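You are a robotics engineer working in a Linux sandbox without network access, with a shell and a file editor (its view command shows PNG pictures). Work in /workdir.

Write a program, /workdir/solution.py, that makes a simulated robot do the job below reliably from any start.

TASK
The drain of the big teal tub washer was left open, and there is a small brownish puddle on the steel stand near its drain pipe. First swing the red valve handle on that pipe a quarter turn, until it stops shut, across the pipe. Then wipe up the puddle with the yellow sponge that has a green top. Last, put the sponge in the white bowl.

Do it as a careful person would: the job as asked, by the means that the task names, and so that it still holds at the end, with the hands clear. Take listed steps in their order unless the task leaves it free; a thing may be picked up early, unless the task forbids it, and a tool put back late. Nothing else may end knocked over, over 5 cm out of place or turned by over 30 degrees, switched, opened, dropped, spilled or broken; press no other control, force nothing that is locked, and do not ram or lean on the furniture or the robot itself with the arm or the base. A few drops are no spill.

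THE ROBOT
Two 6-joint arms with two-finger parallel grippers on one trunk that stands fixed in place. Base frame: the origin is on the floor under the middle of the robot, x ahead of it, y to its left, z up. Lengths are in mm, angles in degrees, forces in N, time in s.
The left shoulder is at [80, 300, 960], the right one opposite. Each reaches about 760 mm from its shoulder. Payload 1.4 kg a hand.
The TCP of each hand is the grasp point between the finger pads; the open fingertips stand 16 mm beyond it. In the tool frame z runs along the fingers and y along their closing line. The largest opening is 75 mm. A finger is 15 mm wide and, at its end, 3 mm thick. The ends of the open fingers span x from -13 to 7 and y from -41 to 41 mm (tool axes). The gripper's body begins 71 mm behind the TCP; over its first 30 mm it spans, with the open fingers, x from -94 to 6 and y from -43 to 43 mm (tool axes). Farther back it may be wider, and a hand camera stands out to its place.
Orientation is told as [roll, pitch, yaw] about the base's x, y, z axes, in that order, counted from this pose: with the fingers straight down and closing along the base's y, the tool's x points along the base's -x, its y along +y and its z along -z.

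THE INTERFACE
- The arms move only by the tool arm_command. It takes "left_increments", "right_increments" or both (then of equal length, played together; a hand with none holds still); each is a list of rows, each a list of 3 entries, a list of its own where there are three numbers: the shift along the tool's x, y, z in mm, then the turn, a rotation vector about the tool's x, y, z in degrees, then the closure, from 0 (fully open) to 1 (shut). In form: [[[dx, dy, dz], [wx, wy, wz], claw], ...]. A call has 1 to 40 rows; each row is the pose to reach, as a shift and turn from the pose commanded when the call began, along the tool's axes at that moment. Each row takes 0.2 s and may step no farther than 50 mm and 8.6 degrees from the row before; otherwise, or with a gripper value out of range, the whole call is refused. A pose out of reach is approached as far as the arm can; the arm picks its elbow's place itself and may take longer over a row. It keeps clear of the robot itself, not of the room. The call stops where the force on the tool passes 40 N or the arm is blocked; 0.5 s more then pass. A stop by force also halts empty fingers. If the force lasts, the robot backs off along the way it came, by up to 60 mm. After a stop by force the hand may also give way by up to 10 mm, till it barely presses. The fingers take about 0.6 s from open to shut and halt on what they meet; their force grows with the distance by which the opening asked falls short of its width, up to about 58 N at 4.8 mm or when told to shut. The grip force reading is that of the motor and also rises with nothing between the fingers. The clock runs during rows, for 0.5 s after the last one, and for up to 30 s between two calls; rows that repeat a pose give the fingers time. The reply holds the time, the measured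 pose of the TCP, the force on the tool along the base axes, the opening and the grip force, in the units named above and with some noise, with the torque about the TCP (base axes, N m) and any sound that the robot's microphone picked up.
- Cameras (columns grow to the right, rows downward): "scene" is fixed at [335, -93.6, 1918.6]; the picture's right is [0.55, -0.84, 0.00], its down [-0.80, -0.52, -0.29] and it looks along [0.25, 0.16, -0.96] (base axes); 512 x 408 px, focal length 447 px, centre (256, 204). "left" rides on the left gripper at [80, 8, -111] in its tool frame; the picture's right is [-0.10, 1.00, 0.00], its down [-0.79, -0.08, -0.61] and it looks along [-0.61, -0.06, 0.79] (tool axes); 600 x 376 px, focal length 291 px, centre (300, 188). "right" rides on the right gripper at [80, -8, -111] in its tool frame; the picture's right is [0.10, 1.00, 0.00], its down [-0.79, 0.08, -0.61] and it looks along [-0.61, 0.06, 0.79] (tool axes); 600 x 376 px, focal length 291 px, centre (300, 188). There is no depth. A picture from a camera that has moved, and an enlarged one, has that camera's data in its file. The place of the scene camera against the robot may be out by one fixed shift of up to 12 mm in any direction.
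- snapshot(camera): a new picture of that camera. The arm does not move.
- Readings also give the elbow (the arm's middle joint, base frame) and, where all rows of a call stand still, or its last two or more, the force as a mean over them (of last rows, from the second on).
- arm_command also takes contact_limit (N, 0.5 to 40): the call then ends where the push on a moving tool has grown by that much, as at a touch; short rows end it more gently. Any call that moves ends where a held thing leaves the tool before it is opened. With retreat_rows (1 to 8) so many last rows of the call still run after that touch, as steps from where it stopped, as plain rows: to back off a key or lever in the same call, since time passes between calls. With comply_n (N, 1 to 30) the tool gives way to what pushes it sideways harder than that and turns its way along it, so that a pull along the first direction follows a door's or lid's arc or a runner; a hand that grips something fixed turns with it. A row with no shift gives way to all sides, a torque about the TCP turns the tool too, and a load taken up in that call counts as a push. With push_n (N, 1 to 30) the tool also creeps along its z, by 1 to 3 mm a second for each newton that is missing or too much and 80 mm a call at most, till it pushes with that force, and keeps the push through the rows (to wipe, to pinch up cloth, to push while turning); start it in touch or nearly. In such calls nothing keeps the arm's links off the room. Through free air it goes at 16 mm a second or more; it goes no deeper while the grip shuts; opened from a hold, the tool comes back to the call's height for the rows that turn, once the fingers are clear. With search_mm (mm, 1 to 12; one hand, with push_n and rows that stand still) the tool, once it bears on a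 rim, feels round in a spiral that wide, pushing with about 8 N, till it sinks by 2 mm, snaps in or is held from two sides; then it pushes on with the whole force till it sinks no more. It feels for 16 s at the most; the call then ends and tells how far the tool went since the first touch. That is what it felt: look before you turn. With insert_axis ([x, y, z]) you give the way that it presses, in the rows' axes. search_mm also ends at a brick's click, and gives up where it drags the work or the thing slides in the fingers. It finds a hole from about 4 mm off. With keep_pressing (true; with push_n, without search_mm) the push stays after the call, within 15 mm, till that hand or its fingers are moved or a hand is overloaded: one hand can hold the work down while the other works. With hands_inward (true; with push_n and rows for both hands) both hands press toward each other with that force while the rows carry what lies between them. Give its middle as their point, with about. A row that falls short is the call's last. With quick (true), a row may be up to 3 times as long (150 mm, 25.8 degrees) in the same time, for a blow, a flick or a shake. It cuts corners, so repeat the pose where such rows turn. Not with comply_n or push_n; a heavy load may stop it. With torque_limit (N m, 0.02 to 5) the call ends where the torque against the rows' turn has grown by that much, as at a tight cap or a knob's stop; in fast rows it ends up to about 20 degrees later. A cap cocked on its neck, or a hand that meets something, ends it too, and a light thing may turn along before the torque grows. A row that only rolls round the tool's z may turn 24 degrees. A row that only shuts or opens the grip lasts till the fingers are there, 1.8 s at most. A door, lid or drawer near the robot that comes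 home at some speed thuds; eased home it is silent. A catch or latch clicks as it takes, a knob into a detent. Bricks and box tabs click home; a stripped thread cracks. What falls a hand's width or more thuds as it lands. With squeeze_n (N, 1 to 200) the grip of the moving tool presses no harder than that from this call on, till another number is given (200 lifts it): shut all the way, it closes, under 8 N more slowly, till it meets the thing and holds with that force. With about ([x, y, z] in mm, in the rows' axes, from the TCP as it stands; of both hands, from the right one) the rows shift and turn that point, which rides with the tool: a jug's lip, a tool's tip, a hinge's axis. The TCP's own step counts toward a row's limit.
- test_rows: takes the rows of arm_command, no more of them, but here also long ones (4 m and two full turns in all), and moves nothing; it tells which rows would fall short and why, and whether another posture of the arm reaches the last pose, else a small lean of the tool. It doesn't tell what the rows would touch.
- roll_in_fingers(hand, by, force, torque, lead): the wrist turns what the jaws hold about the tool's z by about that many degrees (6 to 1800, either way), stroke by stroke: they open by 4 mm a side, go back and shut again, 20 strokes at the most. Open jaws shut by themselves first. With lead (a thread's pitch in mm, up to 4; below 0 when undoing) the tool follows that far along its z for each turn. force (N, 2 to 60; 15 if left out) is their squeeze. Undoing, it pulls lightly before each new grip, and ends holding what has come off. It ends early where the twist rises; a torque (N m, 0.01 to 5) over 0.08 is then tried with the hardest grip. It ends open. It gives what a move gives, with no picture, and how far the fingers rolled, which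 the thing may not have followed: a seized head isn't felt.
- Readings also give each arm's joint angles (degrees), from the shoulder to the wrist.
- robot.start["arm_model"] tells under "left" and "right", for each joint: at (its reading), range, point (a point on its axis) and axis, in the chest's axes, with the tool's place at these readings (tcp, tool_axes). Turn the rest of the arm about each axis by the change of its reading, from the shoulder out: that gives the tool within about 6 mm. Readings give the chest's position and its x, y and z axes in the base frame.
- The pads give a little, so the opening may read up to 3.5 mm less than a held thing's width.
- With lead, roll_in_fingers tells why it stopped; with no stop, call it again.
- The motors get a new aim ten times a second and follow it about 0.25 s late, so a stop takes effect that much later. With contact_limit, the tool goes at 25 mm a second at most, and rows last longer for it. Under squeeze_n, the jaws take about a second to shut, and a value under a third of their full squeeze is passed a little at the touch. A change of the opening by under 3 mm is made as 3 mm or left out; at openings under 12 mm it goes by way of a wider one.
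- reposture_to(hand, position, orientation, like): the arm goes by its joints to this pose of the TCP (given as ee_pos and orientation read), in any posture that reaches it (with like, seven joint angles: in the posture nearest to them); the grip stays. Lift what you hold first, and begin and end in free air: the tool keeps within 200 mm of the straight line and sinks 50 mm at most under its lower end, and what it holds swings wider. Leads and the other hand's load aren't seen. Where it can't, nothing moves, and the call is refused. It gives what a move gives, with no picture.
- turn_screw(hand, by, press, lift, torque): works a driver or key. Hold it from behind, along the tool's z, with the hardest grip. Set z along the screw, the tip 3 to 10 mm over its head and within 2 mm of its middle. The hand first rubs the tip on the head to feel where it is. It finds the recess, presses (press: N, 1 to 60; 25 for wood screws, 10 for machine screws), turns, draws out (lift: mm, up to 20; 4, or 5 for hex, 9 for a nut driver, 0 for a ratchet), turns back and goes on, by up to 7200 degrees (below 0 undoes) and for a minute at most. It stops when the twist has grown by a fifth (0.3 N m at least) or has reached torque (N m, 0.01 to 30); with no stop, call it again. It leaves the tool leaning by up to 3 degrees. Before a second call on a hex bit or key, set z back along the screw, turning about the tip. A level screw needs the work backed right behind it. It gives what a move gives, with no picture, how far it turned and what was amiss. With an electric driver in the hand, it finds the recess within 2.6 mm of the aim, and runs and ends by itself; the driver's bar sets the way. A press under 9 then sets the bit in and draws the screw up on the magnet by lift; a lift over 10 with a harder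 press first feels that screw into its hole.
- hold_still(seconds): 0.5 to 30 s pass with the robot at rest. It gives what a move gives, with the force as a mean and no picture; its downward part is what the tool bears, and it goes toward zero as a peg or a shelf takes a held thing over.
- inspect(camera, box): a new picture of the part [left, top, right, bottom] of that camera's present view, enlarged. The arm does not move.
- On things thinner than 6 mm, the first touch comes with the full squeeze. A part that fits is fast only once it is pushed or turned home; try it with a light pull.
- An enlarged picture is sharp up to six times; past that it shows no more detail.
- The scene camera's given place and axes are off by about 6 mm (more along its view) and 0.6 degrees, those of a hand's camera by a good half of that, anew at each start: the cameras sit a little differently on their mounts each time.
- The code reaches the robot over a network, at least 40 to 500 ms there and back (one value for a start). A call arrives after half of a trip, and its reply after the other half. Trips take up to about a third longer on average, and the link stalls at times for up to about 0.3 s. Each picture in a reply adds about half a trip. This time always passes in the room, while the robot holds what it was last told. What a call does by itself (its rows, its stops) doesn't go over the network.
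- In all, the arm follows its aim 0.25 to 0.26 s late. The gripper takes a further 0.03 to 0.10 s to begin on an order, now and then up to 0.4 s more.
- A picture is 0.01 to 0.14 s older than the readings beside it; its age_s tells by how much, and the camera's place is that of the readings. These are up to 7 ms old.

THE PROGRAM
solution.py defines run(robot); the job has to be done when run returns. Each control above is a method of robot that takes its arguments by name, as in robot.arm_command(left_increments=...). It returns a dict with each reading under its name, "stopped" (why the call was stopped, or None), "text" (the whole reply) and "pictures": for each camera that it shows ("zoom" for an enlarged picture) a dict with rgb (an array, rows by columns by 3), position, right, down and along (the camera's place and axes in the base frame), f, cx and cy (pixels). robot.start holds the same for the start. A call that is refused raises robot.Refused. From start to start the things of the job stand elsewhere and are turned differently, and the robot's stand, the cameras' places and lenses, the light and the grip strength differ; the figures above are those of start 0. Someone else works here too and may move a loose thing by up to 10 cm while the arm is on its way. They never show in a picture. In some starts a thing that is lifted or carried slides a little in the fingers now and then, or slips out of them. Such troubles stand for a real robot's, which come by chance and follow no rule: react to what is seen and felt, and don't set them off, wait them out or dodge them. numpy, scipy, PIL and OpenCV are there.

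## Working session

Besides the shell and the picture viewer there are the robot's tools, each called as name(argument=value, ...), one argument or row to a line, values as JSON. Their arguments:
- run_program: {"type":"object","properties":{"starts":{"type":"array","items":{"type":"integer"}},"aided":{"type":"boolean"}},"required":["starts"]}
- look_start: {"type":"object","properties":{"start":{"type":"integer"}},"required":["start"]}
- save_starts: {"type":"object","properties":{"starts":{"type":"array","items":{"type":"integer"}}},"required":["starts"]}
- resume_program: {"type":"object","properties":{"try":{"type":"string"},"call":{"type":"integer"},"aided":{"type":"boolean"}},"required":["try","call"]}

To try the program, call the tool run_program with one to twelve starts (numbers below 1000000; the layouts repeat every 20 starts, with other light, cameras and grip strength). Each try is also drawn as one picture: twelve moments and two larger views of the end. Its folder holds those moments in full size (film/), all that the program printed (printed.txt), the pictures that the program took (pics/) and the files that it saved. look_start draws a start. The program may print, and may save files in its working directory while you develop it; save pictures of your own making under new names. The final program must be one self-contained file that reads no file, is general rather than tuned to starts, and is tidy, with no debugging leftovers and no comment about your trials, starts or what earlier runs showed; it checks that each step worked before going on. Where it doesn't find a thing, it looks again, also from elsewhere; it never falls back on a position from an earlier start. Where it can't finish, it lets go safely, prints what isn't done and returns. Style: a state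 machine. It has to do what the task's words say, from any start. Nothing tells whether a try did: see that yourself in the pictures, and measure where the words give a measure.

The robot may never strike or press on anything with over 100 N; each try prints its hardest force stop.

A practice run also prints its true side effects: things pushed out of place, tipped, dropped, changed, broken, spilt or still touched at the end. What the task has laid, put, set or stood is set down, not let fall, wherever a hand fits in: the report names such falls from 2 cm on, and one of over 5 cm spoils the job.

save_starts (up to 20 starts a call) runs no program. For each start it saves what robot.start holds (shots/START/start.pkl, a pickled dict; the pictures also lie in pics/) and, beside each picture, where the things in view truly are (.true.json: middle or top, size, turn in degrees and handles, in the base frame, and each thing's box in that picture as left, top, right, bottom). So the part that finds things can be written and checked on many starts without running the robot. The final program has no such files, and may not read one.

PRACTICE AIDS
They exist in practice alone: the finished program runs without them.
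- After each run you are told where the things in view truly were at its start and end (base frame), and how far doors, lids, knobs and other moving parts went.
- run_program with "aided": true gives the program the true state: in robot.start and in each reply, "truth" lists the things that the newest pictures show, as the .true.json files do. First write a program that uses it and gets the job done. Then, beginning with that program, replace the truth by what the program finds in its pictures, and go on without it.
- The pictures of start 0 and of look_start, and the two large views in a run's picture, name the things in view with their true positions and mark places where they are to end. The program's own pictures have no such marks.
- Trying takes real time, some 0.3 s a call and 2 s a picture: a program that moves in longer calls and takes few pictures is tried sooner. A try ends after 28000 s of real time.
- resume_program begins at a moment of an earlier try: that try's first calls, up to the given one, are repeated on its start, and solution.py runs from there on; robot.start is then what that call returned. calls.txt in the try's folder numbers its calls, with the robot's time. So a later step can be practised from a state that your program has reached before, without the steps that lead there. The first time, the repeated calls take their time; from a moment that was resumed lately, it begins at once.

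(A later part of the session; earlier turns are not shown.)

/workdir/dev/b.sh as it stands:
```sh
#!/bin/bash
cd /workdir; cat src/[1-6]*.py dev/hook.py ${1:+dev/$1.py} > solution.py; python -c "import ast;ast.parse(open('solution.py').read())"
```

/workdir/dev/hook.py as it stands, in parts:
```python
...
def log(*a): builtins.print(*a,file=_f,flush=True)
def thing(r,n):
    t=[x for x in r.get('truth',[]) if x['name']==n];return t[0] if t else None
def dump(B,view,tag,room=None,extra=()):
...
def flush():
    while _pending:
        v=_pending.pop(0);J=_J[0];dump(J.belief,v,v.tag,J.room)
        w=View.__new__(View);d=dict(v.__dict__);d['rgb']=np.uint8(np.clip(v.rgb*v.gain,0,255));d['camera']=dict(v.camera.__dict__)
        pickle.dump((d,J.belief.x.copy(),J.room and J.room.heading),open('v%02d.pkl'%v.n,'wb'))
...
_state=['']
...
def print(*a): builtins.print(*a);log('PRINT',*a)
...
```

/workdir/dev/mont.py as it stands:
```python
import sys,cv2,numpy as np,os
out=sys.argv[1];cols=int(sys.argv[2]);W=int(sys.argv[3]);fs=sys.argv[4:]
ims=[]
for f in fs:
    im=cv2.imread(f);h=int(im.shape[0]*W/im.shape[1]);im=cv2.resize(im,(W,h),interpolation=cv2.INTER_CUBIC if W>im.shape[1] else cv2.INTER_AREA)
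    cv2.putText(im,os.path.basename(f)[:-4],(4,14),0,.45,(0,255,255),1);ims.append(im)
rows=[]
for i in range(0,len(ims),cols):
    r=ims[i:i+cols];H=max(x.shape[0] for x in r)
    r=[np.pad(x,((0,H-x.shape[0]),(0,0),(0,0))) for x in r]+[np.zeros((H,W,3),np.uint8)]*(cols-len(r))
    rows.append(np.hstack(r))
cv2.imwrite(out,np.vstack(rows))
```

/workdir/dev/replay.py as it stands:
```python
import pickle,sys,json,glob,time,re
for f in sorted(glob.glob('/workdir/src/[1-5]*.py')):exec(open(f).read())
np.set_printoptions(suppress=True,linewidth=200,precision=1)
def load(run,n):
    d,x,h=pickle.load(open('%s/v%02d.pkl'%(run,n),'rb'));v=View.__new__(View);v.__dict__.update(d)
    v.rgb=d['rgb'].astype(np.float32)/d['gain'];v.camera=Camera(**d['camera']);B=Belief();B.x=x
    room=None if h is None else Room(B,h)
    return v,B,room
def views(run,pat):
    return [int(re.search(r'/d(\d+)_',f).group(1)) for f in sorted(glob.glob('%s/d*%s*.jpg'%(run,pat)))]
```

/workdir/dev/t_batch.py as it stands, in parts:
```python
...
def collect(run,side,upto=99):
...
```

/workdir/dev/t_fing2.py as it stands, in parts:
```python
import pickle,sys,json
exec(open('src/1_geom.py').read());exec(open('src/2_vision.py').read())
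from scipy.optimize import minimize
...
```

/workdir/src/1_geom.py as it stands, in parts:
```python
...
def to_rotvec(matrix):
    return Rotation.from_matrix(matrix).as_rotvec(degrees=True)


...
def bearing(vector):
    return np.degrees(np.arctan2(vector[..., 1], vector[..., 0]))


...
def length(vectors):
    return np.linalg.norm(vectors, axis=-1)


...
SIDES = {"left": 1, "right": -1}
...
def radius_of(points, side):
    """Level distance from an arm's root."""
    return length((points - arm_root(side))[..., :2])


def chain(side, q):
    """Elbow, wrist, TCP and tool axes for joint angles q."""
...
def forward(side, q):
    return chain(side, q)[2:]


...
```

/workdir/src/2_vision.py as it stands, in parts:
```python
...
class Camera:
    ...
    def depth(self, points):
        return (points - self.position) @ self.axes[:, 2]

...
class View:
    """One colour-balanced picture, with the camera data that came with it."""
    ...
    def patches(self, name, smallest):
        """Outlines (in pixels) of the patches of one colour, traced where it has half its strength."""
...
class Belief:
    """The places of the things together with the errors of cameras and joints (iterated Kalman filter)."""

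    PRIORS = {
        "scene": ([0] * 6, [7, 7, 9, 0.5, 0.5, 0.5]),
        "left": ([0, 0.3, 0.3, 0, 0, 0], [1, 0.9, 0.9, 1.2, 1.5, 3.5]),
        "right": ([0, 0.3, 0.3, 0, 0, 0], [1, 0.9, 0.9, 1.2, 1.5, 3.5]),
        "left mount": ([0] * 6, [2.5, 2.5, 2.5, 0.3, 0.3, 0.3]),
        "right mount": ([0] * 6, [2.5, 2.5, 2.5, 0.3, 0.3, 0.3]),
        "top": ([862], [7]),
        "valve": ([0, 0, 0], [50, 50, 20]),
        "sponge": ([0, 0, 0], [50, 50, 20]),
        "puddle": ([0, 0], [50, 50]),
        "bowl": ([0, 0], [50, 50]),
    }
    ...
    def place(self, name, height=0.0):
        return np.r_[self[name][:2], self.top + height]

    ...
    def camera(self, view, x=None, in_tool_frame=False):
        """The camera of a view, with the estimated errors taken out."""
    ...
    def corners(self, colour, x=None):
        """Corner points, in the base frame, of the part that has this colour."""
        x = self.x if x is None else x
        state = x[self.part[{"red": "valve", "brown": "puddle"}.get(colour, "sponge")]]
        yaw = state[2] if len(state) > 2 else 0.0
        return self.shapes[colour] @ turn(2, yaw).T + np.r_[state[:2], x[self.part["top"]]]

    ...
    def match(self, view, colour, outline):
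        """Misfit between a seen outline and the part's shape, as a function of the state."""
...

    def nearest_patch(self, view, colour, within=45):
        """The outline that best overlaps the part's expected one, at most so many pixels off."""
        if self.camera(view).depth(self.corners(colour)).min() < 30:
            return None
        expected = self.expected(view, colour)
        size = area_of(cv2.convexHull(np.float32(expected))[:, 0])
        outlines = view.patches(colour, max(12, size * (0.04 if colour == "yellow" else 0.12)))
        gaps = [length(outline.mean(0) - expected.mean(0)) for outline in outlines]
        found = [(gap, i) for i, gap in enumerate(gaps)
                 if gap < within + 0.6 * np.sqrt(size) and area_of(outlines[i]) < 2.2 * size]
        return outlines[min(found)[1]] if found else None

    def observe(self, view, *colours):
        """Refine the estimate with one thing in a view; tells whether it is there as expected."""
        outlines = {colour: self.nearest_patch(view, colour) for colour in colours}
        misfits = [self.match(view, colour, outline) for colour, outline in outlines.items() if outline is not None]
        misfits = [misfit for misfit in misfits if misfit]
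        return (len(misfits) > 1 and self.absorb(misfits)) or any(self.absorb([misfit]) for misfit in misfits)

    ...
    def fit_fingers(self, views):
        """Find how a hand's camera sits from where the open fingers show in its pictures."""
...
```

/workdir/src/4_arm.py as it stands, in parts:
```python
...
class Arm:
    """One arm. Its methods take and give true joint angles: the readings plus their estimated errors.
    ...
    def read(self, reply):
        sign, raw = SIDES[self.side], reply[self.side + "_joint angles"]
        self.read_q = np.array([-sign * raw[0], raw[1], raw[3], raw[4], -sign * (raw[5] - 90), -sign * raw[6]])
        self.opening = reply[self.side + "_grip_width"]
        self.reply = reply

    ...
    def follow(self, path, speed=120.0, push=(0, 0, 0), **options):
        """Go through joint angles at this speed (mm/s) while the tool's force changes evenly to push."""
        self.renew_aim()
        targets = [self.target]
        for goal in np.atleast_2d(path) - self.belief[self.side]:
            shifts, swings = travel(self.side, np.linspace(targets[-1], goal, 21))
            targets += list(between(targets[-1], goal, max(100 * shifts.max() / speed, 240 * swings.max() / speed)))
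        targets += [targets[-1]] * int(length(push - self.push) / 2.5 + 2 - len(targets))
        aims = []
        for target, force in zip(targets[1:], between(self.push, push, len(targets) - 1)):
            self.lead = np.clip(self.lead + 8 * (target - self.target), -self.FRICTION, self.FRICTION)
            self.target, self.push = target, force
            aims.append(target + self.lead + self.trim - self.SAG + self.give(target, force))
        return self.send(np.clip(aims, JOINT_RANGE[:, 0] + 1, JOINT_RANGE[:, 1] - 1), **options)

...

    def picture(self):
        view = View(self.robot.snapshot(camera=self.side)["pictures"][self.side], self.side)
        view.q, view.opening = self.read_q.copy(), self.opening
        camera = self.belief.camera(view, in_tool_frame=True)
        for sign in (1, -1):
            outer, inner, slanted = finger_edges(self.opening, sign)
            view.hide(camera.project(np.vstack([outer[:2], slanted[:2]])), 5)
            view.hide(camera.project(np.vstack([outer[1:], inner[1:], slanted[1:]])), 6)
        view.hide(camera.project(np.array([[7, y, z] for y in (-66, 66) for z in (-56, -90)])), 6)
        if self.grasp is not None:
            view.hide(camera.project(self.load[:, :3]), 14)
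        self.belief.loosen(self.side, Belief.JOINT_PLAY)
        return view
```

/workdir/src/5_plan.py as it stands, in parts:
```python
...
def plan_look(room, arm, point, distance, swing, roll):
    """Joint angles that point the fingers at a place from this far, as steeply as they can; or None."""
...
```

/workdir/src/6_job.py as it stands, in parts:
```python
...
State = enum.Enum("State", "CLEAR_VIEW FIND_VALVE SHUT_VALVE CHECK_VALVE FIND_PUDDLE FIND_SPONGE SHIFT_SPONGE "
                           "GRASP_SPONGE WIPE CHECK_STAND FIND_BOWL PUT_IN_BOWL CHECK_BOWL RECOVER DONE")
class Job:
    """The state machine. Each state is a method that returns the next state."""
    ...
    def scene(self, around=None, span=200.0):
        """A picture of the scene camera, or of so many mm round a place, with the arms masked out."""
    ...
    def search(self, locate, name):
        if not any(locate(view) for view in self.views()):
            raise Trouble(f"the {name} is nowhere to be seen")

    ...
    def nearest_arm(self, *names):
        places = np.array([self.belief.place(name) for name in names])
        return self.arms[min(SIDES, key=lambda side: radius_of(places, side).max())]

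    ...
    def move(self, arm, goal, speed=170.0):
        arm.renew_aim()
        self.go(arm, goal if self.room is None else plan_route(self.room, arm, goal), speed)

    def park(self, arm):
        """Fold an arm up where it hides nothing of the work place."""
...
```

```bash
cd /workdir; cat > dev/t_b5.py <<'E'
exec(open('dev/t_batch.py').read().split("if __name__=='__main__'")[0])
run=sys.argv[1];side=sys.argv[2];B,out=collect(run,side,99)
B.x[B.part[side+' mount']]=0;B.fit_fingers([o[1] for o in out[:6]]);print('mount',B[side+' mount'])
p=B.part[side];z0=np.array(eval(sys.argv[3]),float)
for n,v,Bv in out:
    B.x[p]=z0;M=[]
    for c in('red','brown','green'):
        o=B.nearest_patch(v,c,45)
        if o is not None:
            m=B.match(v,c,o)
            if m:M.append((c,m))
    def res(z):
        x=B.x.copy();x[p]=z;return np.r_[np.concatenate([m(x) for c,m in M]),(z-z0)/10]
    z=least_squares(res,z0,loss='soft_l1').x
    a,A=forward(side,v.q);b,Bx=forward(side,v.q+z);x=B.x.copy();x[p]=z
    print(n,''.join(c[0] for c,m in M).ljust(3),'%.1f'%abs(res(z)).mean(),v.q,'tcp err',b-a,'rot',to_rotvec(Bx@A.T),'cam err',B.camera(v,x).position-v.camera.position,'dq',z)
E
python dev/t_b5.py runs/014_start3 right "[1,1,2,9,2,0]";python dev/t_b5.py runs/014_start17 right "[0,1,1,1,1,0]"
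```

```text
mount [-5.4 -2.5 -1.4  0.1 -0.2  0.1]
7 rbg 0.5 [  2.6  28.8  52.5  55.  -19.8 -41.2] tcp err [-16.1  -3.7 -47.5] rot [-0.7 11.6  0.3] cam err [ -5.4  -2.6 -23.1] dq [-0.4  6.1 -4.2 10.  -0.3 -0.7]
8 rbg 0.3 [  2.6  28.8  52.5  55.  -19.8 -41.2] tcp err [ -8.7  -5.2 -37.4] rot [-0.4  9.2  1.4] cam err [  2.4  -5.9 -17.4] dq [-0.9  6.5 -6.4  9.7 -1.4 -1.9]
9 rbg 0.2 [  2.7  28.8  46.1  55.2 -20.1 -41.5] tcp err [ -5.6  -4.2 -42.9] rot [-0.6  9.2  1.8] cam err [  3.8  -5.5 -21.8] dq [-0.8  6.6 -5.9  9.4 -1.7 -2.2]
10 rbg 0.4 [  2.8  29.4  39.2  56.1 -20.  -41.6] tcp err [ -1.1  -2.  -51.7] rot [-0.7  9.4  2.1] cam err [  6.8  -4.  -29.7] dq [-0.7  6.4 -4.2  8.1 -2.  -2.2]
11 rbg 0.3 [  2.9  29.9  52.6  55.4 -20.2 -41.5] tcp err [-10.1  -5.9 -36.1] rot [-0.3  8.7  1.4] cam err [  0.8  -6.5 -17.4] dq [-1.   5.6 -4.7  8.5 -1.5 -1.9]
12 b   0.2 [  3.1  30.4  59.2  55.5 -20.2 -41.3] tcp err [-24.9 -24.9 -24.3] rot [1.1 9.3 0.5] cam err [-12.6 -25.3  -8.2] dq [-3.7  3.1 -2.6 10.1 -3.2 -3.3]
13 b   0.2 [  3.   30.4  66.   56.2 -20.2 -41.4] tcp err [-28.7 -23.9 -16.9] rot [1.1 9.5 0.2] cam err [-14.6 -23.9  -2.2] dq [-3.5  2.8 -2.7 10.5 -2.6 -3.2]
14 rbg 0.3 [  3.1  29.1  52.2  55.3 -20.  -41.4] tcp err [ -9.8  -5.4 -37.4] rot [-0.5  9.2  1.5] cam err [  1.4  -6.1 -17.6] dq [-0.9  6.2 -5.8  9.5 -1.4 -2. ]
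15 rbg 0.2 [  2.9  29.2  52.3  45.9 -20.  -41.5] tcp err [ -3.6  -4.6 -43.7] rot [-0.8  9.3  1.7] cam err [  4.6  -5.8 -22.1] dq [-0.8  7.3 -7.4 10.2 -1.6 -2.1]
16 bg  0.2 [  3.   29.5  50.3  38.1 -19.8 -41.5] tcp err [  2.5  -2.5 -50.5] rot [-1.3  9.4  2. ] cam err [  7.9  -4.4 -27.3] dq [-0.7  8.  -8.4 10.7 -1.8 -2.3]
17 rbg 0.3 [  3.   29.4  52.3  55.2 -20.2 -41.3] tcp err [ -9.3  -4.  -38.3] rot [-0.4  9.1  1.5] cam err [  1.9  -4.9 -18.6] dq [-0.7  6.2 -5.5  9.1 -1.4 -1.9]
18 rbg 0.3 [  3.   29.4  51.3  64.6 -20.1 -41.3] tcp err [-14.1  -3.  -32.2] rot [-0.2  8.7  1.1] cam err [ -1.2  -3.2 -14.9] dq [-0.5  4.7 -3.1  7.6 -1.  -1.4]
19 bg  0.3 [  3.   29.4  51.3  73.6 -20.2 -41.3] tcp err [-30.7  -6.8  -9.8] rot [-1.4  8.7 -0.3] cam err [-17.3  -3.5   7.8] dq [-0.3  1.6 -2.4  9.6  0.9 -0.4]
20 rbg 0.3 [  3.1  29.4  52.7  54.2 -20.  -41.3] tcp err [ -8.5  -5.5 -38.4] rot [-0.5  9.1  1.6] cam err [  2.6  -6.3 -18.6] dq [-0.9  6.5 -6.1  9.4 -1.5 -2.1]
21 bg  0.3 [  3.1  18.6  51.   55.5 -19.9 -41.5] tcp err [  3.1   0.6 -47.7] rot [-0.8  9.5  2.3] cam err [ 11.9  -1.7 -25.5] dq [-0.5  7.  -5.   8.2 -1.9 -2.2]
22 rbg 0.2 [  3.   28.3  52.8  54.1 -20.3 -41.5] tcp err [ -8.6  -3.8 -37.8] rot [-0.5  9.2  1.6] cam err [  2.3  -4.6 -17.6] dq [-0.7  6.5 -6.2  9.7 -1.4 -2. ]
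23 rbg 0.3 [  3.   35.1  51.3  54.9 -20.3 -41.5] tcp err [-17.6  -6.8 -31.7] rot [-0.3  8.7  0.9] cam err [ -6.2  -6.6 -13.5] dq [-0.9  4.  -3.1  8.3 -1.1 -1.6]
24 rbg 0.2 [  3.1  28.8  50.8  55.5 -20.1 -41.5] tcp err [ -8.7  -4.7 -39.4] rot [-0.5  9.1  1.5] cam err [  1.6  -5.4 -19.4] dq [-0.8  6.  -5.1  8.9 -1.4 -1.9]
25 rbg 0.4 [  3.1  27.8  52.   55.  -31.6 -41.4] tcp err [-14.3  -3.8 -36.2] rot [-0.8  8.3  0.5] cam err [ -8.2  -3.4 -18.5] dq [-0.4  2.6  0.2  6.1 -0.3 -1. ]
26 rbg 0.2 [  2.9  27.9  51.3  55.3  -8.  -41.5] tcp err [ -9.5  -3.5 -41.2] rot [-0.3  9.3  1.8] cam err [  3.3  -4.8 -19.4] dq [-0.8  5.2 -3.5  7.9 -1.8 -2. ]
27 rbg 0.2 [  2.9  27.8  52.2  54.6 -19.6 -41.6] tcp err [ -8.4  -2.7 -38.9] rot [-0.6  9.2  1.5] cam err [  2.1  -3.4 -18.4] dq [-0.5  6.2 -5.6  9.3 -1.2 -1.8]
28 rbg 0.2 [  3.   27.9  51.6  54.9 -20.  -66.1] tcp err [ -5.   -5.  -40.2] rot [-0.5  9.3  1.6] cam err [  6.8  -3.1 -24.3] dq [-1.   7.3 -7.7 10.4 -1.6 -2.1]
29 rbg 0.3 [  3.   27.8  51.3  55.3 -20.1 -16.1] tcp err [ -9.4  -2.4 -37.6] rot [-0.6  9.2  1.6] cam err [  0.5  -6.4 -14.4] dq [-0.5  6.  -5.2  9.  -1.3 -1.8]
30 rbg 0.3 [  3.   27.9  52.2  54.5 -20.1 -41. ] tcp err [ -7.8  -4.3 -39.6] rot [-0.5  9.2  1.6] cam err [  3.   -5.3 -19.3] dq [-0.8  6.5 -5.9  9.4 -1.5 -2. ]
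31 rbg 0.2 [ 10.6  28.   51.3  54.7 -19.9 -41. ] tcp err [ -5.4 -10.  -40.8] rot [-1.8  9.1  1.7] cam err [  5.4  -9.7 -20.3] dq [-1.4  6.7 -6.1  9.6 -1.9 -2.7]
32 rbg 0.3 [  2.8  27.7  51.8  55.1 -20.3 -41.7] tcp err [-16.2  -1.2 -33.8] rot [-1.1  8.8  0.7] cam err [ -7.3  -0.4 -13. ] dq [ 0.   3.4 -2.3  8.   0.1 -1. ]
mount [ 1.9 -2.6 -2.8 -0.  -0.   0.2]
7 rbg 0.3 [  1.   29.4  50.1  56.3 -19.6 -41.1] tcp err [-10.1  -5.8  -8.9] rot [-0.9  2.5 -1.3] cam err [-11.9  -7.2  -1.8] dq [-0.2 -1.   2.2  1.3  1.3  0.2]
8 rbg 0.3 [  1.   29.4  50.1  56.3 -19.6 -41.1] tcp err [-9.6 -5.6 -9.3] rot [-0.9  2.5 -1.2] cam err [-11.2  -7.2  -2.3] dq [-0.2 -1.   2.2  1.2  1.3  0.2]
9 rbg 0.3 [  1.1  29.9  44.1  56.5 -19.8 -41.3] tcp err [ -1.   -3.6 -13.8] rot [-0.4  3.4 -0.8] cam err [-2.2 -6.1 -6.2] dq [-0.2  2.7 -3.2  3.8  0.7  0.2]
10 g   0.1 [  1.   30.   38.   56.5 -20.  -41.3] tcp err [ -7.1  -4.6 -13.4] rot [-0.3  3.7 -1.6] cam err [-10.3  -5.8  -5.4] dq [-0.1  0.4 -0.   3.   1.3  0.7]
11 rbg 0.3 [  1.1  30.6  50.8  56.5 -20.1 -41.4] tcp err [ -6.6  -4.9 -12.2] rot [-0.6  2.7 -0.9] cam err [-7.4 -7.1 -5.4] dq [-0.3  0.   1.4  1.2  0.8  0.1]
12 rbg 0.4 [  1.1  30.7  57.7  56.7 -20.1 -41.5] tcp err [-5.4 -3.8 -9.3] rot [-0.8  2.9 -0.9] cam err [-5.4 -5.7 -1.8] dq [-0.1  1.3 -1.2  2.7  1.1  0.3]
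13 rbg 1.1 [  1.1  30.5  64.3  57.2 -20.  -41.4] tcp err [-21.  -21.8  11.7] rot [-1.9  3.8 -1.7] cam err [-20.6 -21.3  22.3] dq [-2.  -0.7 -3.1  8.   1.6 -1.1]
14 rbg 0.3 [  1.1  30.2  49.6  57.2 -20.1 -41.4] tcp err [ -6.1  -4.5 -10.8] rot [-0.6  2.9 -1. ] cam err [-7.  -6.6 -3.4] dq [-0.2  0.7 -0.2  2.4  0.9  0.2]
15 rbg 0.9 [  1.1  30.2  49.5  47.7 -20.  -41.4] tcp err [-27.4  -8.3   4.7] rot [-2.4  2.4 -2.9] cam err [-32.6  -6.7  14.1] dq [ 0.4 -5.   4.4  2.9  4.   0.2]
16 bg  0.3 [  1.1  30.2  49.8  38.8 -20.  -41.4] tcp err [  1.5  -4.  -15.3] rot [-0.3  3.6 -0.5] cam err [-0.5 -7.3 -7.4] dq [-0.3  3.4 -4.7  5.   0.3 -0.2]
17 rbg 0.4 [  1.1  30.3  49.1  56.3 -20.  -41.4] tcp err [-11.8  -6.1  -8.3] rot [-0.9  2.5 -1.3] cam err [-13.6  -7.5  -1.2] dq [-0.2 -1.6  2.9  1.1  1.4  0.2]
18 rbg 0.3 [  1.1  30.3  48.9  66.  -19.9 -41.4] tcp err [-8.8 -2.8 -8.7] rot [-1.   2.6 -1.3] cam err [-9.5 -4.  -1.4] dq [ 0.2 -0.4  1.5  1.3  1.6  0.7]
19 rbg 0.4 [  1.2  30.4  49.6  74.1 -19.9 -41.3] tcp err [-12.3  -4.5  -3.4] rot [-1.3  2.6 -1.6] cam err [-12.7  -4.7   4.1] dq [ 0.1 -0.9  1.4  1.8  1.9  1.1]
20 rbg 0.3 [  0.9  30.1  50.7  56.2 -20.  -41.6] tcp err [ -5.7  -2.9 -10.8] rot [-0.7  3.  -0.8] cam err [-6.3 -5.2 -3.3] dq [-0.   1.  -0.7  2.7  1.   0.2]
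21 bg  1.5 [  1.4  19.   51.   55.  -19.7 -41.3] tcp err [-76.5   8.1  27.7] rot [-4.4  1.5 -7.4] cam err [-89.   18.7  38.7] dq [  6.6 -12.7   7.    6.6  13.9   4.7]
22 rbg 0.4 [  1.3  29.   51.5  54.7 -19.8 -41.3] tcp err [-13.7  -5.6  -7.7] rot [-1.1  2.2 -1.4] cam err [-15.7  -6.8  -0.8] dq [-0.1 -2.3  4.   0.5  1.6  0.2]
23 rbg 0.4 [  1.1  35.2  50.6  55.3 -20.  -41.3] tcp err [ -6.7  -2.3 -10.3] rot [-0.7  2.6 -0.8] cam err [-7.1 -4.5 -3.3] dq [0.1 0.4 0.4 1.7 1.1 0.3]
24 rbg 0.4 [  1.4  29.5  48.9  56.9 -19.9 -41.3] tcp err [-14.7  -5.3  -7.9] rot [-1.1  2.3 -1.5] cam err [-17.   -6.2  -0.7] dq [ 0.  -2.7  4.6  0.3  1.9  0.4]
25 bg  0.8 [  1.1  29.4  47.8  57.1 -31.9 -41.3] tcp err [-48.5 -17.   17.8] rot [-3.3  1.1 -3.8] cam err [-55.7 -15.1  26.4] dq [ -0.4 -11.2  10.4   1.9   4.7   0.1]
26 rbg 0.3 [  1.2  29.   49.1  56.7  -7.8 -41.4] tcp err [-17.   -3.9  -8.5] rot [-0.9  2.  -1.3] cam err [-18.7  -4.5  -1.7] dq [ 0.1 -3.7  6.6 -0.9  1.5  0.4]
27 rbg 0.3 [  1.2  29.   49.   56.6 -19.5 -41.4] tcp err [-15.1  -4.3  -7.2] rot [-1.3  2.5 -1.6] cam err [-17.5  -5.    0.6] dq [ 0.2 -2.5  3.9  1.   2.2  0.5]
28 rbg 1.1 [  1.1  28.9  49.3  56.3 -20.2 -66.2] tcp err [  4.1   3.3 -21.2] rot [ 0.4  3.3 -0.7] cam err [  5.1   0.3 -15.7] dq [ 0.4  2.9 -1.4  1.3  0.5  1.3]
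29 rbg 0.3 [  1.1  28.8  49.5  56.4 -20.2 -16.3] tcp err [ -4.4  -2.6 -14. ] rot [-0.5  2.7 -0.6] cam err [-6.2 -5.1 -7.3] dq [-0.1  0.4  1.2  1.1  0.7  0. ]
30 rbg 0.4 [  1.1  28.7  49.5  56.4 -20.3 -41. ] tcp err [-15.1  -4.5  -5.8] rot [-1.2  2.5 -1.5] cam err [-17.4  -5.4   1.8] dq [ 0.2 -2.2  3.2  1.5  2.   0.4]
31 rbg 1.6 [  8.9  28.7  49.9  56.  -20.2 -41.2] tcp err [-57.6   1.    1.8] rot [-4.2 -1.4 -5.6] cam err [-68.9   7.4   8.5] dq [  4.7 -16.6  23.   -8.1  10.5   4.1]
32 rbg 0.3 [  1.   28.7  49.6  56.2 -20.1 -41.5] tcp err [-11.7  -2.2  -8.8] rot [-1.   2.5 -1.2] cam err [-13.3  -3.7  -1.4] dq [ 0.3 -1.5  2.8  1.1  1.7  0.4]
```

```bash
cd /workdir; for f in $(ls runs/014_start3/pics/*right.json | head -5); do echo $f; cat $f | tr -d '\n '; echo; done; sed -n 1,22p runs/014_start3/calls.txt; grep -v "pic\|obs" runs/014_start3/log.txt | head -14 | cut -c1-150; for f in $(ls runs/013_start3/pics/*right.json | head -16); do echo $f $(cat $f | tr -d '\n ' | sed 's/.*age/age/'); done
```

```text
runs/014_start3/pics/000_right.json
{"position":[316.9,-309.4,997.6],"right":[-0.0976,0.9952,-0.0083],"down":[0.7777,0.0814,0.6232],"along":[0.621,0.0543,-0.782],"f":290.7,"cx":300.0,"cy":188.0,"age_s":0.023}
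runs/014_start3/pics/015_right.json
{"position":[485.7,-344.0,1113.1],"right":[-0.7169,0.6126,-0.3328],"down":[-0.1524,0.3282,0.9322],"along":[0.6803,0.719,-0.1419],"f":290.7,"cx":300.0,"cy":188.0,"age_s":0.043}
runs/014_start3/pics/018_right.json
{"position":[486.3,-343.9,1115.2],"right":[-0.7155,0.6122,-0.3366],"down":[-0.1577,0.3279,0.9314],"along":[0.6806,0.7195,-0.138],"f":290.7,"cx":300.0,"cy":188.0,"age_s":0.034}
runs/014_start3/pics/020_right.json
{"position":[493.5,-343.1,1145.7],"right":[-0.6792,0.609,-0.4096],"down":[-0.2611,0.3211,0.9103],"along":[0.6859,0.7254,-0.0591],"f":290.7,"cx":300.0,"cy":188.0,"age_s":0.036}
runs/014_start3/pics/022_right.json
{"position":[496.9,-342.3,1173.8],"right":[-0.6402,0.6085,-0.4688],"down":[-0.3437,0.3189,0.8832],"along":[0.687,0.7267,0.005],"f":290.7,"cx":300.0,"cy":188.0,"age_s":0.028}
1 0.8 s reposture_to
2 2.1 s arm_command
3 4.4 s arm_command
4 5.1 s reposture_to
5 6.5 s arm_command
6 8.7 s arm_command
7 8.7 s snapshot
8 8.8 s inspect
9 8.9 s snapshot
10 9.0 s inspect
11 9.7 s inspect
12 9.8 s inspect
13 13.3 s arm_command
14 13.3 s snapshot
15 16.9 s hold_still
16 17.0 s snapshot
17 18.0 s arm_command
18 18.0 s snapshot
19 19.1 s arm_command
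20 19.1 s snapshot
21 20.5 s arm_command
22 20.6 s snapshot
== CLEAR_VIEW t 0.0
   l t2 [395.4 300.8 976.2] h1 t10 miss [-0.8 -0.8  1.2] F [-1.  0. -3.] w74.9/0 
   l t4 [ 309.6  417.7 1030.8] h25 t46 miss [-0.7  1.   4.9] F [4. 0. 3.] w74.9/0 
   r t6 [ 397.  -304.1  978. ] h-2 t11 miss [ 0.1 -0.9  3. ] F [-1.  0. -2.] w74.9/0 
   r t9 [ 312.1 -412.4 1029.2] h-23 t45 miss [1.7 4.4 3.3] F [ 3. -1.  4.] w74.9/0 
   bowl 5 [813.1 213.7 916.5] asked [811.1 211.7 916.5] (0.52, array([191.7, 188.9, 185.4], dtype=float32), np.float32(152.44174), np.float64(1.0))
   spills 3 [(array([-32. , 137.3]), 3322)]
   spills 6 [(array([-31.4, 136.8]), 3684)]
   r t13 [ 580.8 -247.2 1086.4] h30 t47 miss [ 0.9 -1.3 -2.2] F [-8. -0. -6.] w74.9/0 
   r t18 [ 589.3 -245.2 1128.4] h28 t52 miss [0.8 0.4 0.1] F [-8.  1. -5.] w74.9/0 
   r t19 [ 593.7 -244.4 1166.6] h27 t57 miss [ 0.7  0.9 -2. ] F [-10.  -0.  -7.] w74.9/0 
   r t20 [ 581.2 -243.4 1075.3] h32 t45 miss [  1.3   2.5 -13.3] F [9. 0. 6.] w74.9/0 
   r t22 [ 565.7 -242.3 1029. ] h36 t39 miss [  1.1   4.3 -14.7] F [ 9. -2.  4.] w74.9/0 
   r t23 [ 541.9 -244.5  987.3] h42 t33 miss [ -2.1   3.1 -13.8] F [10.  0.  3.] w74.9/0 
runs/013_start3/pics/000_right.json age_s":0.023}
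runs/013_start3/pics/015_right.json age_s":0.036}
runs/013_start3/pics/018_right.json age_s":0.044}
runs/013_start3/pics/020_right.json age_s":0.034}
runs/013_start3/pics/024_right.json age_s":0.036}
runs/013_start3/pics/055_right.json age_s":0.03}
runs/013_start3/pics/068_right.json age_s":0.048}
runs/013_start3/pics/071_right.json age_s":0.036}
runs/013_start3/pics/073_right.json age_s":0.026}
runs/013_start3/pics/077_right.json age_s":0.039}
runs/013_start3/pics/101_right.json age_s":0.019}
runs/013_start3/pics/104_right.json age_s":0.047}
runs/013_start3/pics/106_right.json age_s":0.027}
runs/013_start3/pics/110_right.json age_s":0.04}
runs/013_start3/pics/136_right.json age_s":0.048}
runs/013_start3/pics/138_right.json age_s":0.026}
```

```bash
cd /workdir; python dev/mont.py /tmp/m.jpg 2 800 $(ls runs/014_start3/pics/*right.png | sed -n 2,3p)
```

```text
(no output)
```

View /tmp/m.jpg

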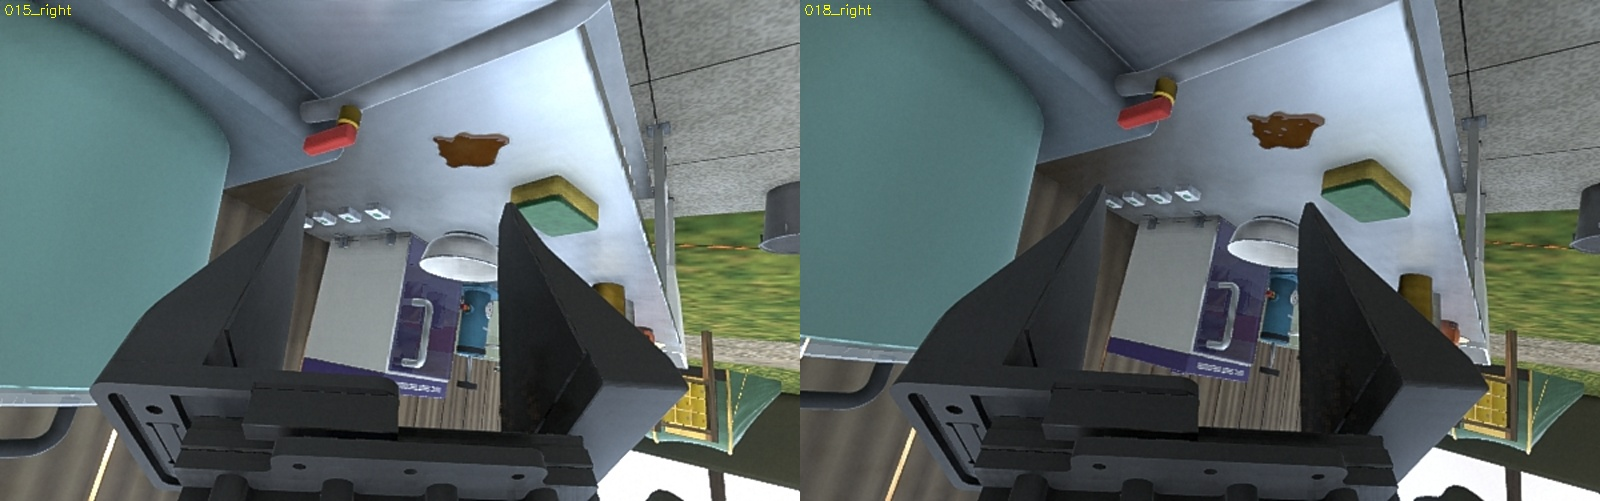

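```bash
cd /workdir; cat > dev/e11.py <<'E'
def series(self,arm,tag,n=16):
    for i in range(n):
        r=self.robot.snapshot(camera=arm.side);v=View(r['pictures'][arm.side],arm.side)
        o=max(v.patches('red',20),key=area_of);ray=np.r_[((o.min(0)+o.max(0))/2-v.camera.centre)/v.camera.focal,1]@v.camera.axes.T
        want=self.belief.place('valve',62)+[18,0,0]-v.camera.position
        el=lambda r:np.degrees(np.arctan2(r[2],length(r[:2])))
        log('S',tag,r.get('t'),'el %.2f az %.2f'%(el(ray)-el(want),bearing(ray)-bearing(want)),v.camera.position,r.get(arm.side+'_joint angles'))
        time.sleep(0.08 if i<10 else 0.4)
def exp(self):
    self.search(self.locate_valve, "valve")
    arm=self.arm=self.nearest_arm('valve');_state[0]='exp'
    base=plan_look(self.room,arm,self.belief.place('valve',62),210,20,-20);base[1]-=2
    self.move(arm,base);series(self,arm,'a')
    self.park(arm);self.move(arm,base,80);series(self,arm,'slow',12)
    self.move(arm,base-[0,10,0,0,0,0]);series(self,arm,'up',12)
    self.move(arm,base);series(self,arm,'down',12)
    return State.DONE
Job.find_valve=exp
E
dev/b.sh e11
```

```text
(no output)
```

run_program(
  starts=[3],
  aided=true,
)

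```text
start 3: the program ran to its end; ended at 38 s after 65 calls; force stops 0; side effects: sponge was laid on the spill, not wiped over it; picture: runs/015_start3/film.png
truly, at the start (base frame, mm): washer drain valve middle [723.0, -180.0, 919.0], turned to 90.0 degrees (shut 0.0, open 90.0); sponge middle [628.0, 84.0, 878.0]; enamel bowl middle [810.0, 204.0, 890.0], turned -89.0 degrees; steel beaker middle [640.0, 500.0, 912.0], turned -180.0 degrees; steel beaker middle [640.0, 630.0, 912.0], turned -90.0 degrees
truly, at the end (base frame, mm): washer drain valve middle [723.0, -180.0, 919.0], turned to 90.0 degrees (shut 0.0, open 90.0); sponge middle [628.0, 84.0, 878.0]; enamel bowl middle [810.0, 204.0, 890.0], turned -89.0 degrees; washer lid middle [927.0, -300.0, 1139.0], turned to -0.0 degrees (shut 0.0, open 92.0); steel beaker middle [640.0, 500.0, 912.0], turned -180.0 degrees; steel beaker middle [640.0, 630.0, 912.0], turned -90.0 degrees
truly, parts that move: washer drain valve turns from 0 (shut) to 90 (open) degrees: 90 at the start, 90 to 90 on the way, 90 at the end; washer lid turns from 0 (shut) to 92 (open) degrees: -0 at the start, -0 to -0 on the way, -0 at the end
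Not done: shutting the valve, wiping up the puddle, putting the sponge in the bowl
```

```bash
cd /workdir; grep "^S\|^   r" runs/015_start3/log.txt | cut -c1-140
```

```text
   r t6 [ 396.2 -303.4  976.8] h-0 t10 miss [-0.8 -0.2  1.8] F [-2. -1. -3.] w74.9/0 sp [628.  84. 878.] -75 top 894.0
   r t9 [ 311.1 -412.6 1028.8] h-23 t45 miss [0.7 4.2 2.9] F [ 2. -0.  3.] w74.9/0 sp [628.  84. 878.] -75 top 894.0
   r t12 [ 578.5 -246.6 1081.5] h30 t46 miss [ 0.1 -0.9 -5.7] F [-8. -1. -6.] w74.9/0 sp [628.  84. 878.] -75 top 894.0
S a None el 12.73 az -4.84 [ 484.1 -343.2 1110.3] None
S a None el 11.38 az -4.67 [ 484.1 -343.1 1113.1] None
S a None el 10.02 az -4.40 [ 483.7 -343.  1112. ] None
S a None el 9.91 az -4.40 [ 483.9 -343.1 1112.5] None
S a None el 9.92 az -4.41 [ 484.1 -343.  1112.3] None
S a None el 9.90 az -4.42 [ 484.1 -343.  1112.3] None
S a None el 9.90 az -4.42 [ 484.1 -343.  1112.3] None
S a None el 9.90 az -4.42 [ 484.1 -343.  1112.3] None
S a None el 9.91 az -4.42 [ 484.1 -343.  1112.3] None
S a None el 9.89 az -4.43 [ 484.1 -343.  1112.3] None
S a None el 9.91 az -4.42 [ 484.1 -343.  1112.3] None
S a None el 9.89 az -4.42 [ 484.2 -343.  1112.4] None
S a None el 9.90 az -4.39 [ 484.2 -343.  1112.4] None
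S a None el 9.87 az -4.46 [ 484.2 -343.  1112.4] None
S a None el 9.87 az -4.45 [ 484.2 -342.9 1112.5] None
S a None el 9.92 az -4.43 [ 484.2 -342.9 1112.5] None
   r t21 [ 310.6 -417.4 1029.7] h-25 t45 miss [ 0.3 -0.6  3.8] F [2. 1. 3.] w74.9/0 sp [628.  84. 878.] -75 top 894.0
   r t27 [ 580.5 -245.9 1087.2] h30 t47 miss [ 2.1 -0.2 -0. ] F [-6. -0. -3.] w74.9/0 sp [628.  84. 878.] -75 top 894.0
S slow None el 9.97 az -4.51 [ 485.9 -342.7 1115.3] None
S slow None el 9.99 az -4.53 [ 485.9 -342.7 1115.4] None
S slow None el 9.99 az -4.49 [ 485.9 -342.6 1115.4] None
S slow None el 9.99 az -4.50 [ 485.9 -342.6 1115.4] None
S slow None el 9.97 az -4.50 [ 485.9 -342.6 1115.4] None
S slow None el 9.99 az -4.49 [ 485.9 -342.6 1115.4] None
S slow None el 9.98 az -4.52 [ 485.9 -342.6 1115.4] None
S slow None el 9.99 az -4.52 [ 485.9 -342.6 1115.4] None
S slow None el 9.99 az -4.52 [ 485.9 -342.6 1115.4] None
S slow None el 9.99 az -4.52 [ 485.9 -342.6 1115.4] None
S slow None el 9.99 az -4.52 [ 485.9 -342.6 1115.4] None
S slow None el 9.99 az -4.51 [ 485.9 -342.6 1115.4] None
   r t32 [ 544.8 -243.8 1177.6] h27 t56 miss [-4.   3.4  5.5] F [ 9. -2.  7.] w74.9/0 sp [628.  84. 878.] -75 top 894.0
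S up None el 12.05 az -5.20 [ 448.4 -342.  1186.8] None
S up None el 11.85 az -5.08 [ 448.3 -342.3 1185.9] None
S up None el 11.87 az -4.99 [ 448.2 -342.  1186. ] None
S up None el 11.87 az -4.99 [ 448.2 -342.  1186. ] None
S up None el 28.57 az 46.62 [ 448.2 -342.  1186. ] None
S up None el 11.88 az -4.99 [ 448.2 -342.  1186. ] None
S up None el 11.89 az -5.01 [ 448.2 -342.  1186. ] None
S up None el 11.89 az -5.01 [ 448.2 -342.  1186. ] None
S up None el 11.90 az -5.00 [ 448.2 -341.9 1186. ] None
S up None el 11.90 az -5.00 [ 448.2 -341.9 1186. ] None
S up None el 11.90 az -5.00 [ 448.2 -341.9 1186. ] None
S up None el 11.92 az -5.03 [ 448.2 -341.9 1186. ] None
   r t36 [ 580.9 -241.2 1087. ] h31 t47 miss [ 2.6  4.6 -0.1] F [-7. -0. -6.] w74.9/0 sp [628.  84. 878.] -75 top 894.0
S down None el 9.99 az -4.52 [ 487.9 -339.1 1114.2] None
S down None el 10.02 az -4.54 [ 487.7 -339.1 1114.2] None
S down None el 10.01 az -4.55 [ 487.6 -339.1 1114.2] None
S down None el 10.04 az -4.57 [ 487.6 -339.1 1114.2] None
S down None el 10.04 az -4.57 [ 487.6 -339.1 1114.2] None
S down None el 10.00 az -4.58 [ 487.6 -339.1 1114.2] None
S down None el 10.00 az -4.58 [ 487.6 -339.1 1114.2] None
S down None el 10.01 az -4.55 [ 487.6 -339.1 1114.2] None
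S down None el 10.01 az -4.55 [ 487.6 -339.1 1114.2] None
S down None el 10.01 az -4.58 [ 487.6 -339.1 1114.2] None
S down None el 10.01 az -4.58 [ 487.6 -339.1 1114.2] None
S down None el 10.02 az -4.58 [ 487.7 -339.  1114.2] None
```

```bash
cd /workdir; cat > dev/t_fr2.py <<'E'
exec(open('dev/replay.py').read())
np.set_printoptions(precision=2)
rows=[]
for run in sorted(sum([glob.glob('runs/%s*'%a) for a in sys.argv[1:]],[])):
    D=pickle.load(open(run+'/moves.pkl','rb'))
    for side in SIDES:
        S=[d for d in D if d[0]==side];out=[]
        for a,b in zip(S,S[1:]):
            _,st,ok,aim,rq,tg,lead,trim,push,op,held=b
            if not ok or length(push)>0 or length(a[8])>0 or (st=='shut_valve' and op<40 and forward(side,rq)[0][2]<945) or st in('shift_sponge',):continue
            mv=rq-a[4];p=forward(side,rq)[0];r=radius_of(chain(side,rq)[1],side)
            for j in range(6):
                if abs(lead[j])>Arm.FRICTION[j]-1e-6 and abs(aim[j]-a[3][j])>1.0:
                    rows.append((run[5:]+side[0],j,np.sign(lead[j]),aim[j]-rq[j],r,abs(mv).max(),rq[1]+rq[2]))
names=sorted({r[0] for r in rows})
for j in (1,2,3,0):
    print('joint',j)
    for n in names:
        A=np.array([r[2:] for r in rows if r[0]==n and r[1]==j and r[4]>330])
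        if len(A)<6:continue
        up,dn=A[A[:,0]>0,1],A[A[:,0]<0,1]
        print('  ',n.ljust(14),'+: %.2f ±%.2f (%d)   -: %.2f ±%.2f (%d)'%(np.median(up),up.std(),len(up),np.median(dn),dn.std(),len(dn)) if len(up) and len(dn) else '')
A=np.array([r[2:] for r in rows if r[1]==1])
for lo,hi in((0,200),(200,330),(330,400),(400,450),(450,520)):
    for big in (0,1):
        m=(A[:,2]>lo)&(A[:,2]<=hi)&((A[:,3]>10)==big);print(lo,hi,big,[('%.2f ±%.2f (%d)'%(np.median(A[m&(A[:,0]==s),1]),A[m&(A[:,0]==s),1].std(),(m&(A[:,0]==s)).sum())) for s in(1,-1) if (m&(A[:,0]==s)).any()])
E
python dev/t_fr2.py 013
```

```text
joint 1
   013_start0l    +: 0.77 ±0.39 (9)   -: -1.07 ±0.39 (5)
   013_start0r    +: 0.46 ±0.13 (4)   -: -0.94 ±0.07 (2)
   013_start17l   +: 1.06 ±0.31 (10)   -: -1.03 ±0.28 (8)
   013_start17r   +: 1.16 ±0.14 (5)   -: -0.99 ±0.11 (3)
   013_start1r    +: 0.53 ±0.37 (12)   -: -0.81 ±0.56 (8)
   013_start3l    +: 1.21 ±0.49 (10)   -: -0.57 ±0.40 (4)
   013_start3r    +: 0.81 ±0.73 (23)   -: -1.19 ±0.56 (14)
   013_start4l    +: 0.80 ±0.30 (9)   -: -0.98 ±0.17 (3)
   013_start4r    +: 0.70 ±0.09 (5)   -: -0.99 ±0.05 (6)
   013_start5l    +: 0.93 ±0.46 (11)   -: -1.32 ±0.38 (7)
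   013_start5r    +: 0.59 ±0.59 (2)   -: -0.91 ±0.25 (4)
   013_start9l    +: 0.85 ±0.28 (9)   -: -0.82 ±0.15 (3)
   013_start9r    +: 0.85 ±0.32 (4)   -: -0.97 ±0.05 (2)
joint 2
   013_start0l    +: 0.13 ±0.54 (5)   -: -1.09 ±0.54 (7)
   013_start0r    +: 0.29 ±0.24 (3)   -: -0.12 ±0.01 (3)
   013_start12l   +: 0.87 ±0.00 (1)   -: -0.21 ±0.11 (5)
   013_start17l   +: 0.20 ±0.49 (9)   -: -0.90 ±0.72 (11)
   013_start17r   +: -0.46 ±0.38 (2)   -: -0.85 ±0.66 (6)
   013_start1r    +: -0.00 ±0.86 (7)   -: -0.55 ±0.66 (13)
   013_start3l    +: -1.85 ±0.80 (7)   -: -2.49 ±1.15 (8)
   013_start3r    +: 0.77 ±0.58 (15)   -: -0.65 ±0.91 (26)
   013_start4l    +: -0.05 ±0.42 (5)   -: -0.83 ±0.64 (8)
   013_start4r    +: 0.69 ±0.08 (2)   -: -0.24 ±0.43 (7)
   013_start5l    +: 0.03 ±0.60 (8)   -: -0.51 ±0.89 (11)
   013_start5r    +: 0.39 ±0.16 (3)   -: -0.64 ±0.84 (3)
   013_start9l    +: 0.36 ±0.31 (6)   -: -0.51 ±0.22 (8)
   013_start9r    +: 0.05 ±0.34 (2)   -: -0.55 ±0.33 (6)
joint 3
   013_start0l    +: 0.18 ±0.35 (7)   -: -0.41 ±0.38 (5)
   013_start0r    +: 0.41 ±0.19 (3)   -: -0.51 ±0.30 (4)
   013_start12l   +: 0.11 ±0.08 (3)   -: -0.41 ±0.16 (3)
   013_start17l   +: 0.37 ±0.48 (8)   -: -0.27 ±0.41 (12)
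   013_start17r   +: 0.95 ±0.34 (4)   -: 0.04 ±0.31 (4)
   013_start1r    +: 0.34 ±0.42 (11)   -: -0.52 ±0.53 (9)
   013_start3l    +: 1.49 ±0.68 (7)   -: 0.53 ±0.47 (7)
   013_start3r    +: 0.26 ±0.94 (15)   -: -0.20 ±0.82 (22)
   013_start4l    +: 0.27 ±0.38 (5)   -: 0.04 ±0.38 (7)
   013_start4r    +: 0.25 ±0.39 (5)   -: -0.27 ±0.18 (5)
   013_start5l    +: 0.24 ±0.46 (7)   -: -0.16 ±0.37 (10)
   013_start5r    +: 0.29 ±0.48 (3)   -: -0.43 ±0.51 (3)
   013_start9l    +: 0.35 ±0.20 (5)   -: -0.29 ±0.18 (7)
   013_start9r    +: 0.46 ±0.22 (4)   -: -0.12 ±0.09 (4)
joint 0
   013_start0l    +: 0.27 ±0.05 (3)   -: 0.06 ±0.11 (3)
   013_start0r    +: 0.25 ±0.12 (4)   -: -0.20 ±0.00 (2)
   013_start17l   +: 0.27 ±0.07 (3)   -: -0.20 ±0.07 (4)
   013_start17r   +: 0.25 ±0.10 (4)   -: -0.17 ±0.05 (2)
   013_start1r    +: 0.15 ±0.18 (5)   -: -0.15 ±0.10 (5)
   013_start3l    +: 0.06 ±0.06 (3)   -: -0.14 ±0.14 (4)
   013_start3r    +: 0.30 ±0.10 (13)   -: -0.23 ±0.07 (7)
   013_start4l    +: 0.08 ±0.09 (5)   -: -0.02 ±0.09 (7)
   013_start4r    +: 0.29 ±0.10 (5)   -: -0.20 ±0.07 (2)
   013_start5l    +: 0.11 ±0.09 (2)   -: -0.15 ±0.15 (6)
   013_start9l    +: 0.18 ±0.05 (3)   -: -0.11 ±0.06 (5)
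0 200 0 []
0 200 1 ['-0.38 ±0.27 (38)']
200 330 0 ['0.53 ±0.15 (3)', '-0.70 ±0.07 (3)']
200 330 1 ['0.47 ±0.27 (9)', '-0.64 ±0.00 (1)']
330 400 0 ['-0.41 ±0.09 (2)']
330 400 1 ['0.50 ±0.56 (19)']
400 450 0 ['1.05 ±0.00 (1)', '-0.97 ±0.11 (4)']
400 450 1 ['0.61 ±0.38 (27)', '-0.93 ±0.28 (8)']
450 520 0 ['1.08 ±0.53 (34)', '-1.03 ±0.46 (50)']
450 520 1 ['0.80 ±0.34 (36)', '-1.00 ±0.22 (6)']
```

```bash
cd /workdir; cp -r src src_old2; python - <<'E'
import re
def sub(f,a,b,n=1):
    s=open(f).read();assert s.count(a)>=1,(f,a);open(f,'w').write(s.replace(a,b) if n==0 else s.replace(a,b,n))
f='src/2_vision.py'
sub(f,'''        "left": ([0, 0.3, 0.3, 0, 0, 0], [1, 0.9, 0.9, 1.2, 1.5, 3.5]),
        "right": ([0, 0.3, 0.3, 0, 0, 0], [1, 0.9, 0.9, 1.2, 1.5, 3.5]),''','''        "left": ([0] * 6, [1.5, 2.5, 3, 4, 2.5, 4]),
        "right": ([0] * 6, [1.5, 2.5, 3, 4, 2.5, 4]),''')
sub(f,'''    def nearest_patch(self, view, colour, within=45):
        """The outline that best overlaps the part's expected one, at most so many pixels off."""
        if self.camera(view).depth(self.corners(colour)).min() < 30:
            return None
        expected = self.expected(view, colour)
''','''    def nearest_patch(self, view, colour):
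        """The outline nearest to the part's expected one, of those that the doubt in the estimate allows."""
        if self.camera(view).depth(self.corners(colour)).min() < 30:
            return None
        expected = self.expected(view, colour)
        doubts = [(self.expected(view, colour, self.x + step) - expected).mean(0) for step in np.linalg.cholesky(self.cov).T]
        within = 30 + 3 * np.linalg.norm(doubts)
''')
f='src/4_arm.py'
sub(f,'''        targets += [targets[-1]] * int(''','''        if speed > 60:
            targets[-1:] = [targets[-2] + share * (targets[-1] - targets[-2]) for share in (0.6, 0.9, 1)]
        targets += [targets[-1]] * int(''')
sub(f,'''    def picture(self):
        view =''','''    def picture(self):
        """A picture of the hand's camera, once the hand has come to rest, with the fingers and their load masked out."""
        self.read(self.robot.hold_still(seconds=0.5))
        view =''')
E
cat > dev/e12.py <<'E'
def exp(self):
    self.search(self.locate_valve, "valve")
    for arm in self.arms.values():self.park(arm)
    view=self.scene()
    for locate in (self.locate_sponge, self.locate_bowl, self.locate_puddle):locate(view)
    _state[0]='exp';B=self.belief
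    pickle.dump(thing(self.robot.start,'sponge'),open('sp.pkl','wb'))
    for arm in self.arms.values():
        if radius_of(B.place('puddle'),arm.side)>850:continue
        for name,h,vp in (('valve',62,(260,0,-20)),('puddle',0,(400,-10,20)),('valve',62,(130,-20,20)),('puddle',0,(130,20,0)),('puddle',0,(130,-30,30)),('sponge',15,(300,0,0)),('sponge',15,(130,25,-20)),('sponge',15,(80,-25,20))):
            g=plan_look(self.room,arm,B.place(name,h),*vp)
            if g is None:continue
            self.move(arm,g);v=self.picture(arm)
            B.observe(v,'red');B.observe(v,'brown');B.observe(v,'green','yellow');log('   est',B[arm.side]);flush()
        self.park(arm)
    return State.DONE
Job.find_valve=exp
E
dev/b.sh e12
```

```text
(no output)
```

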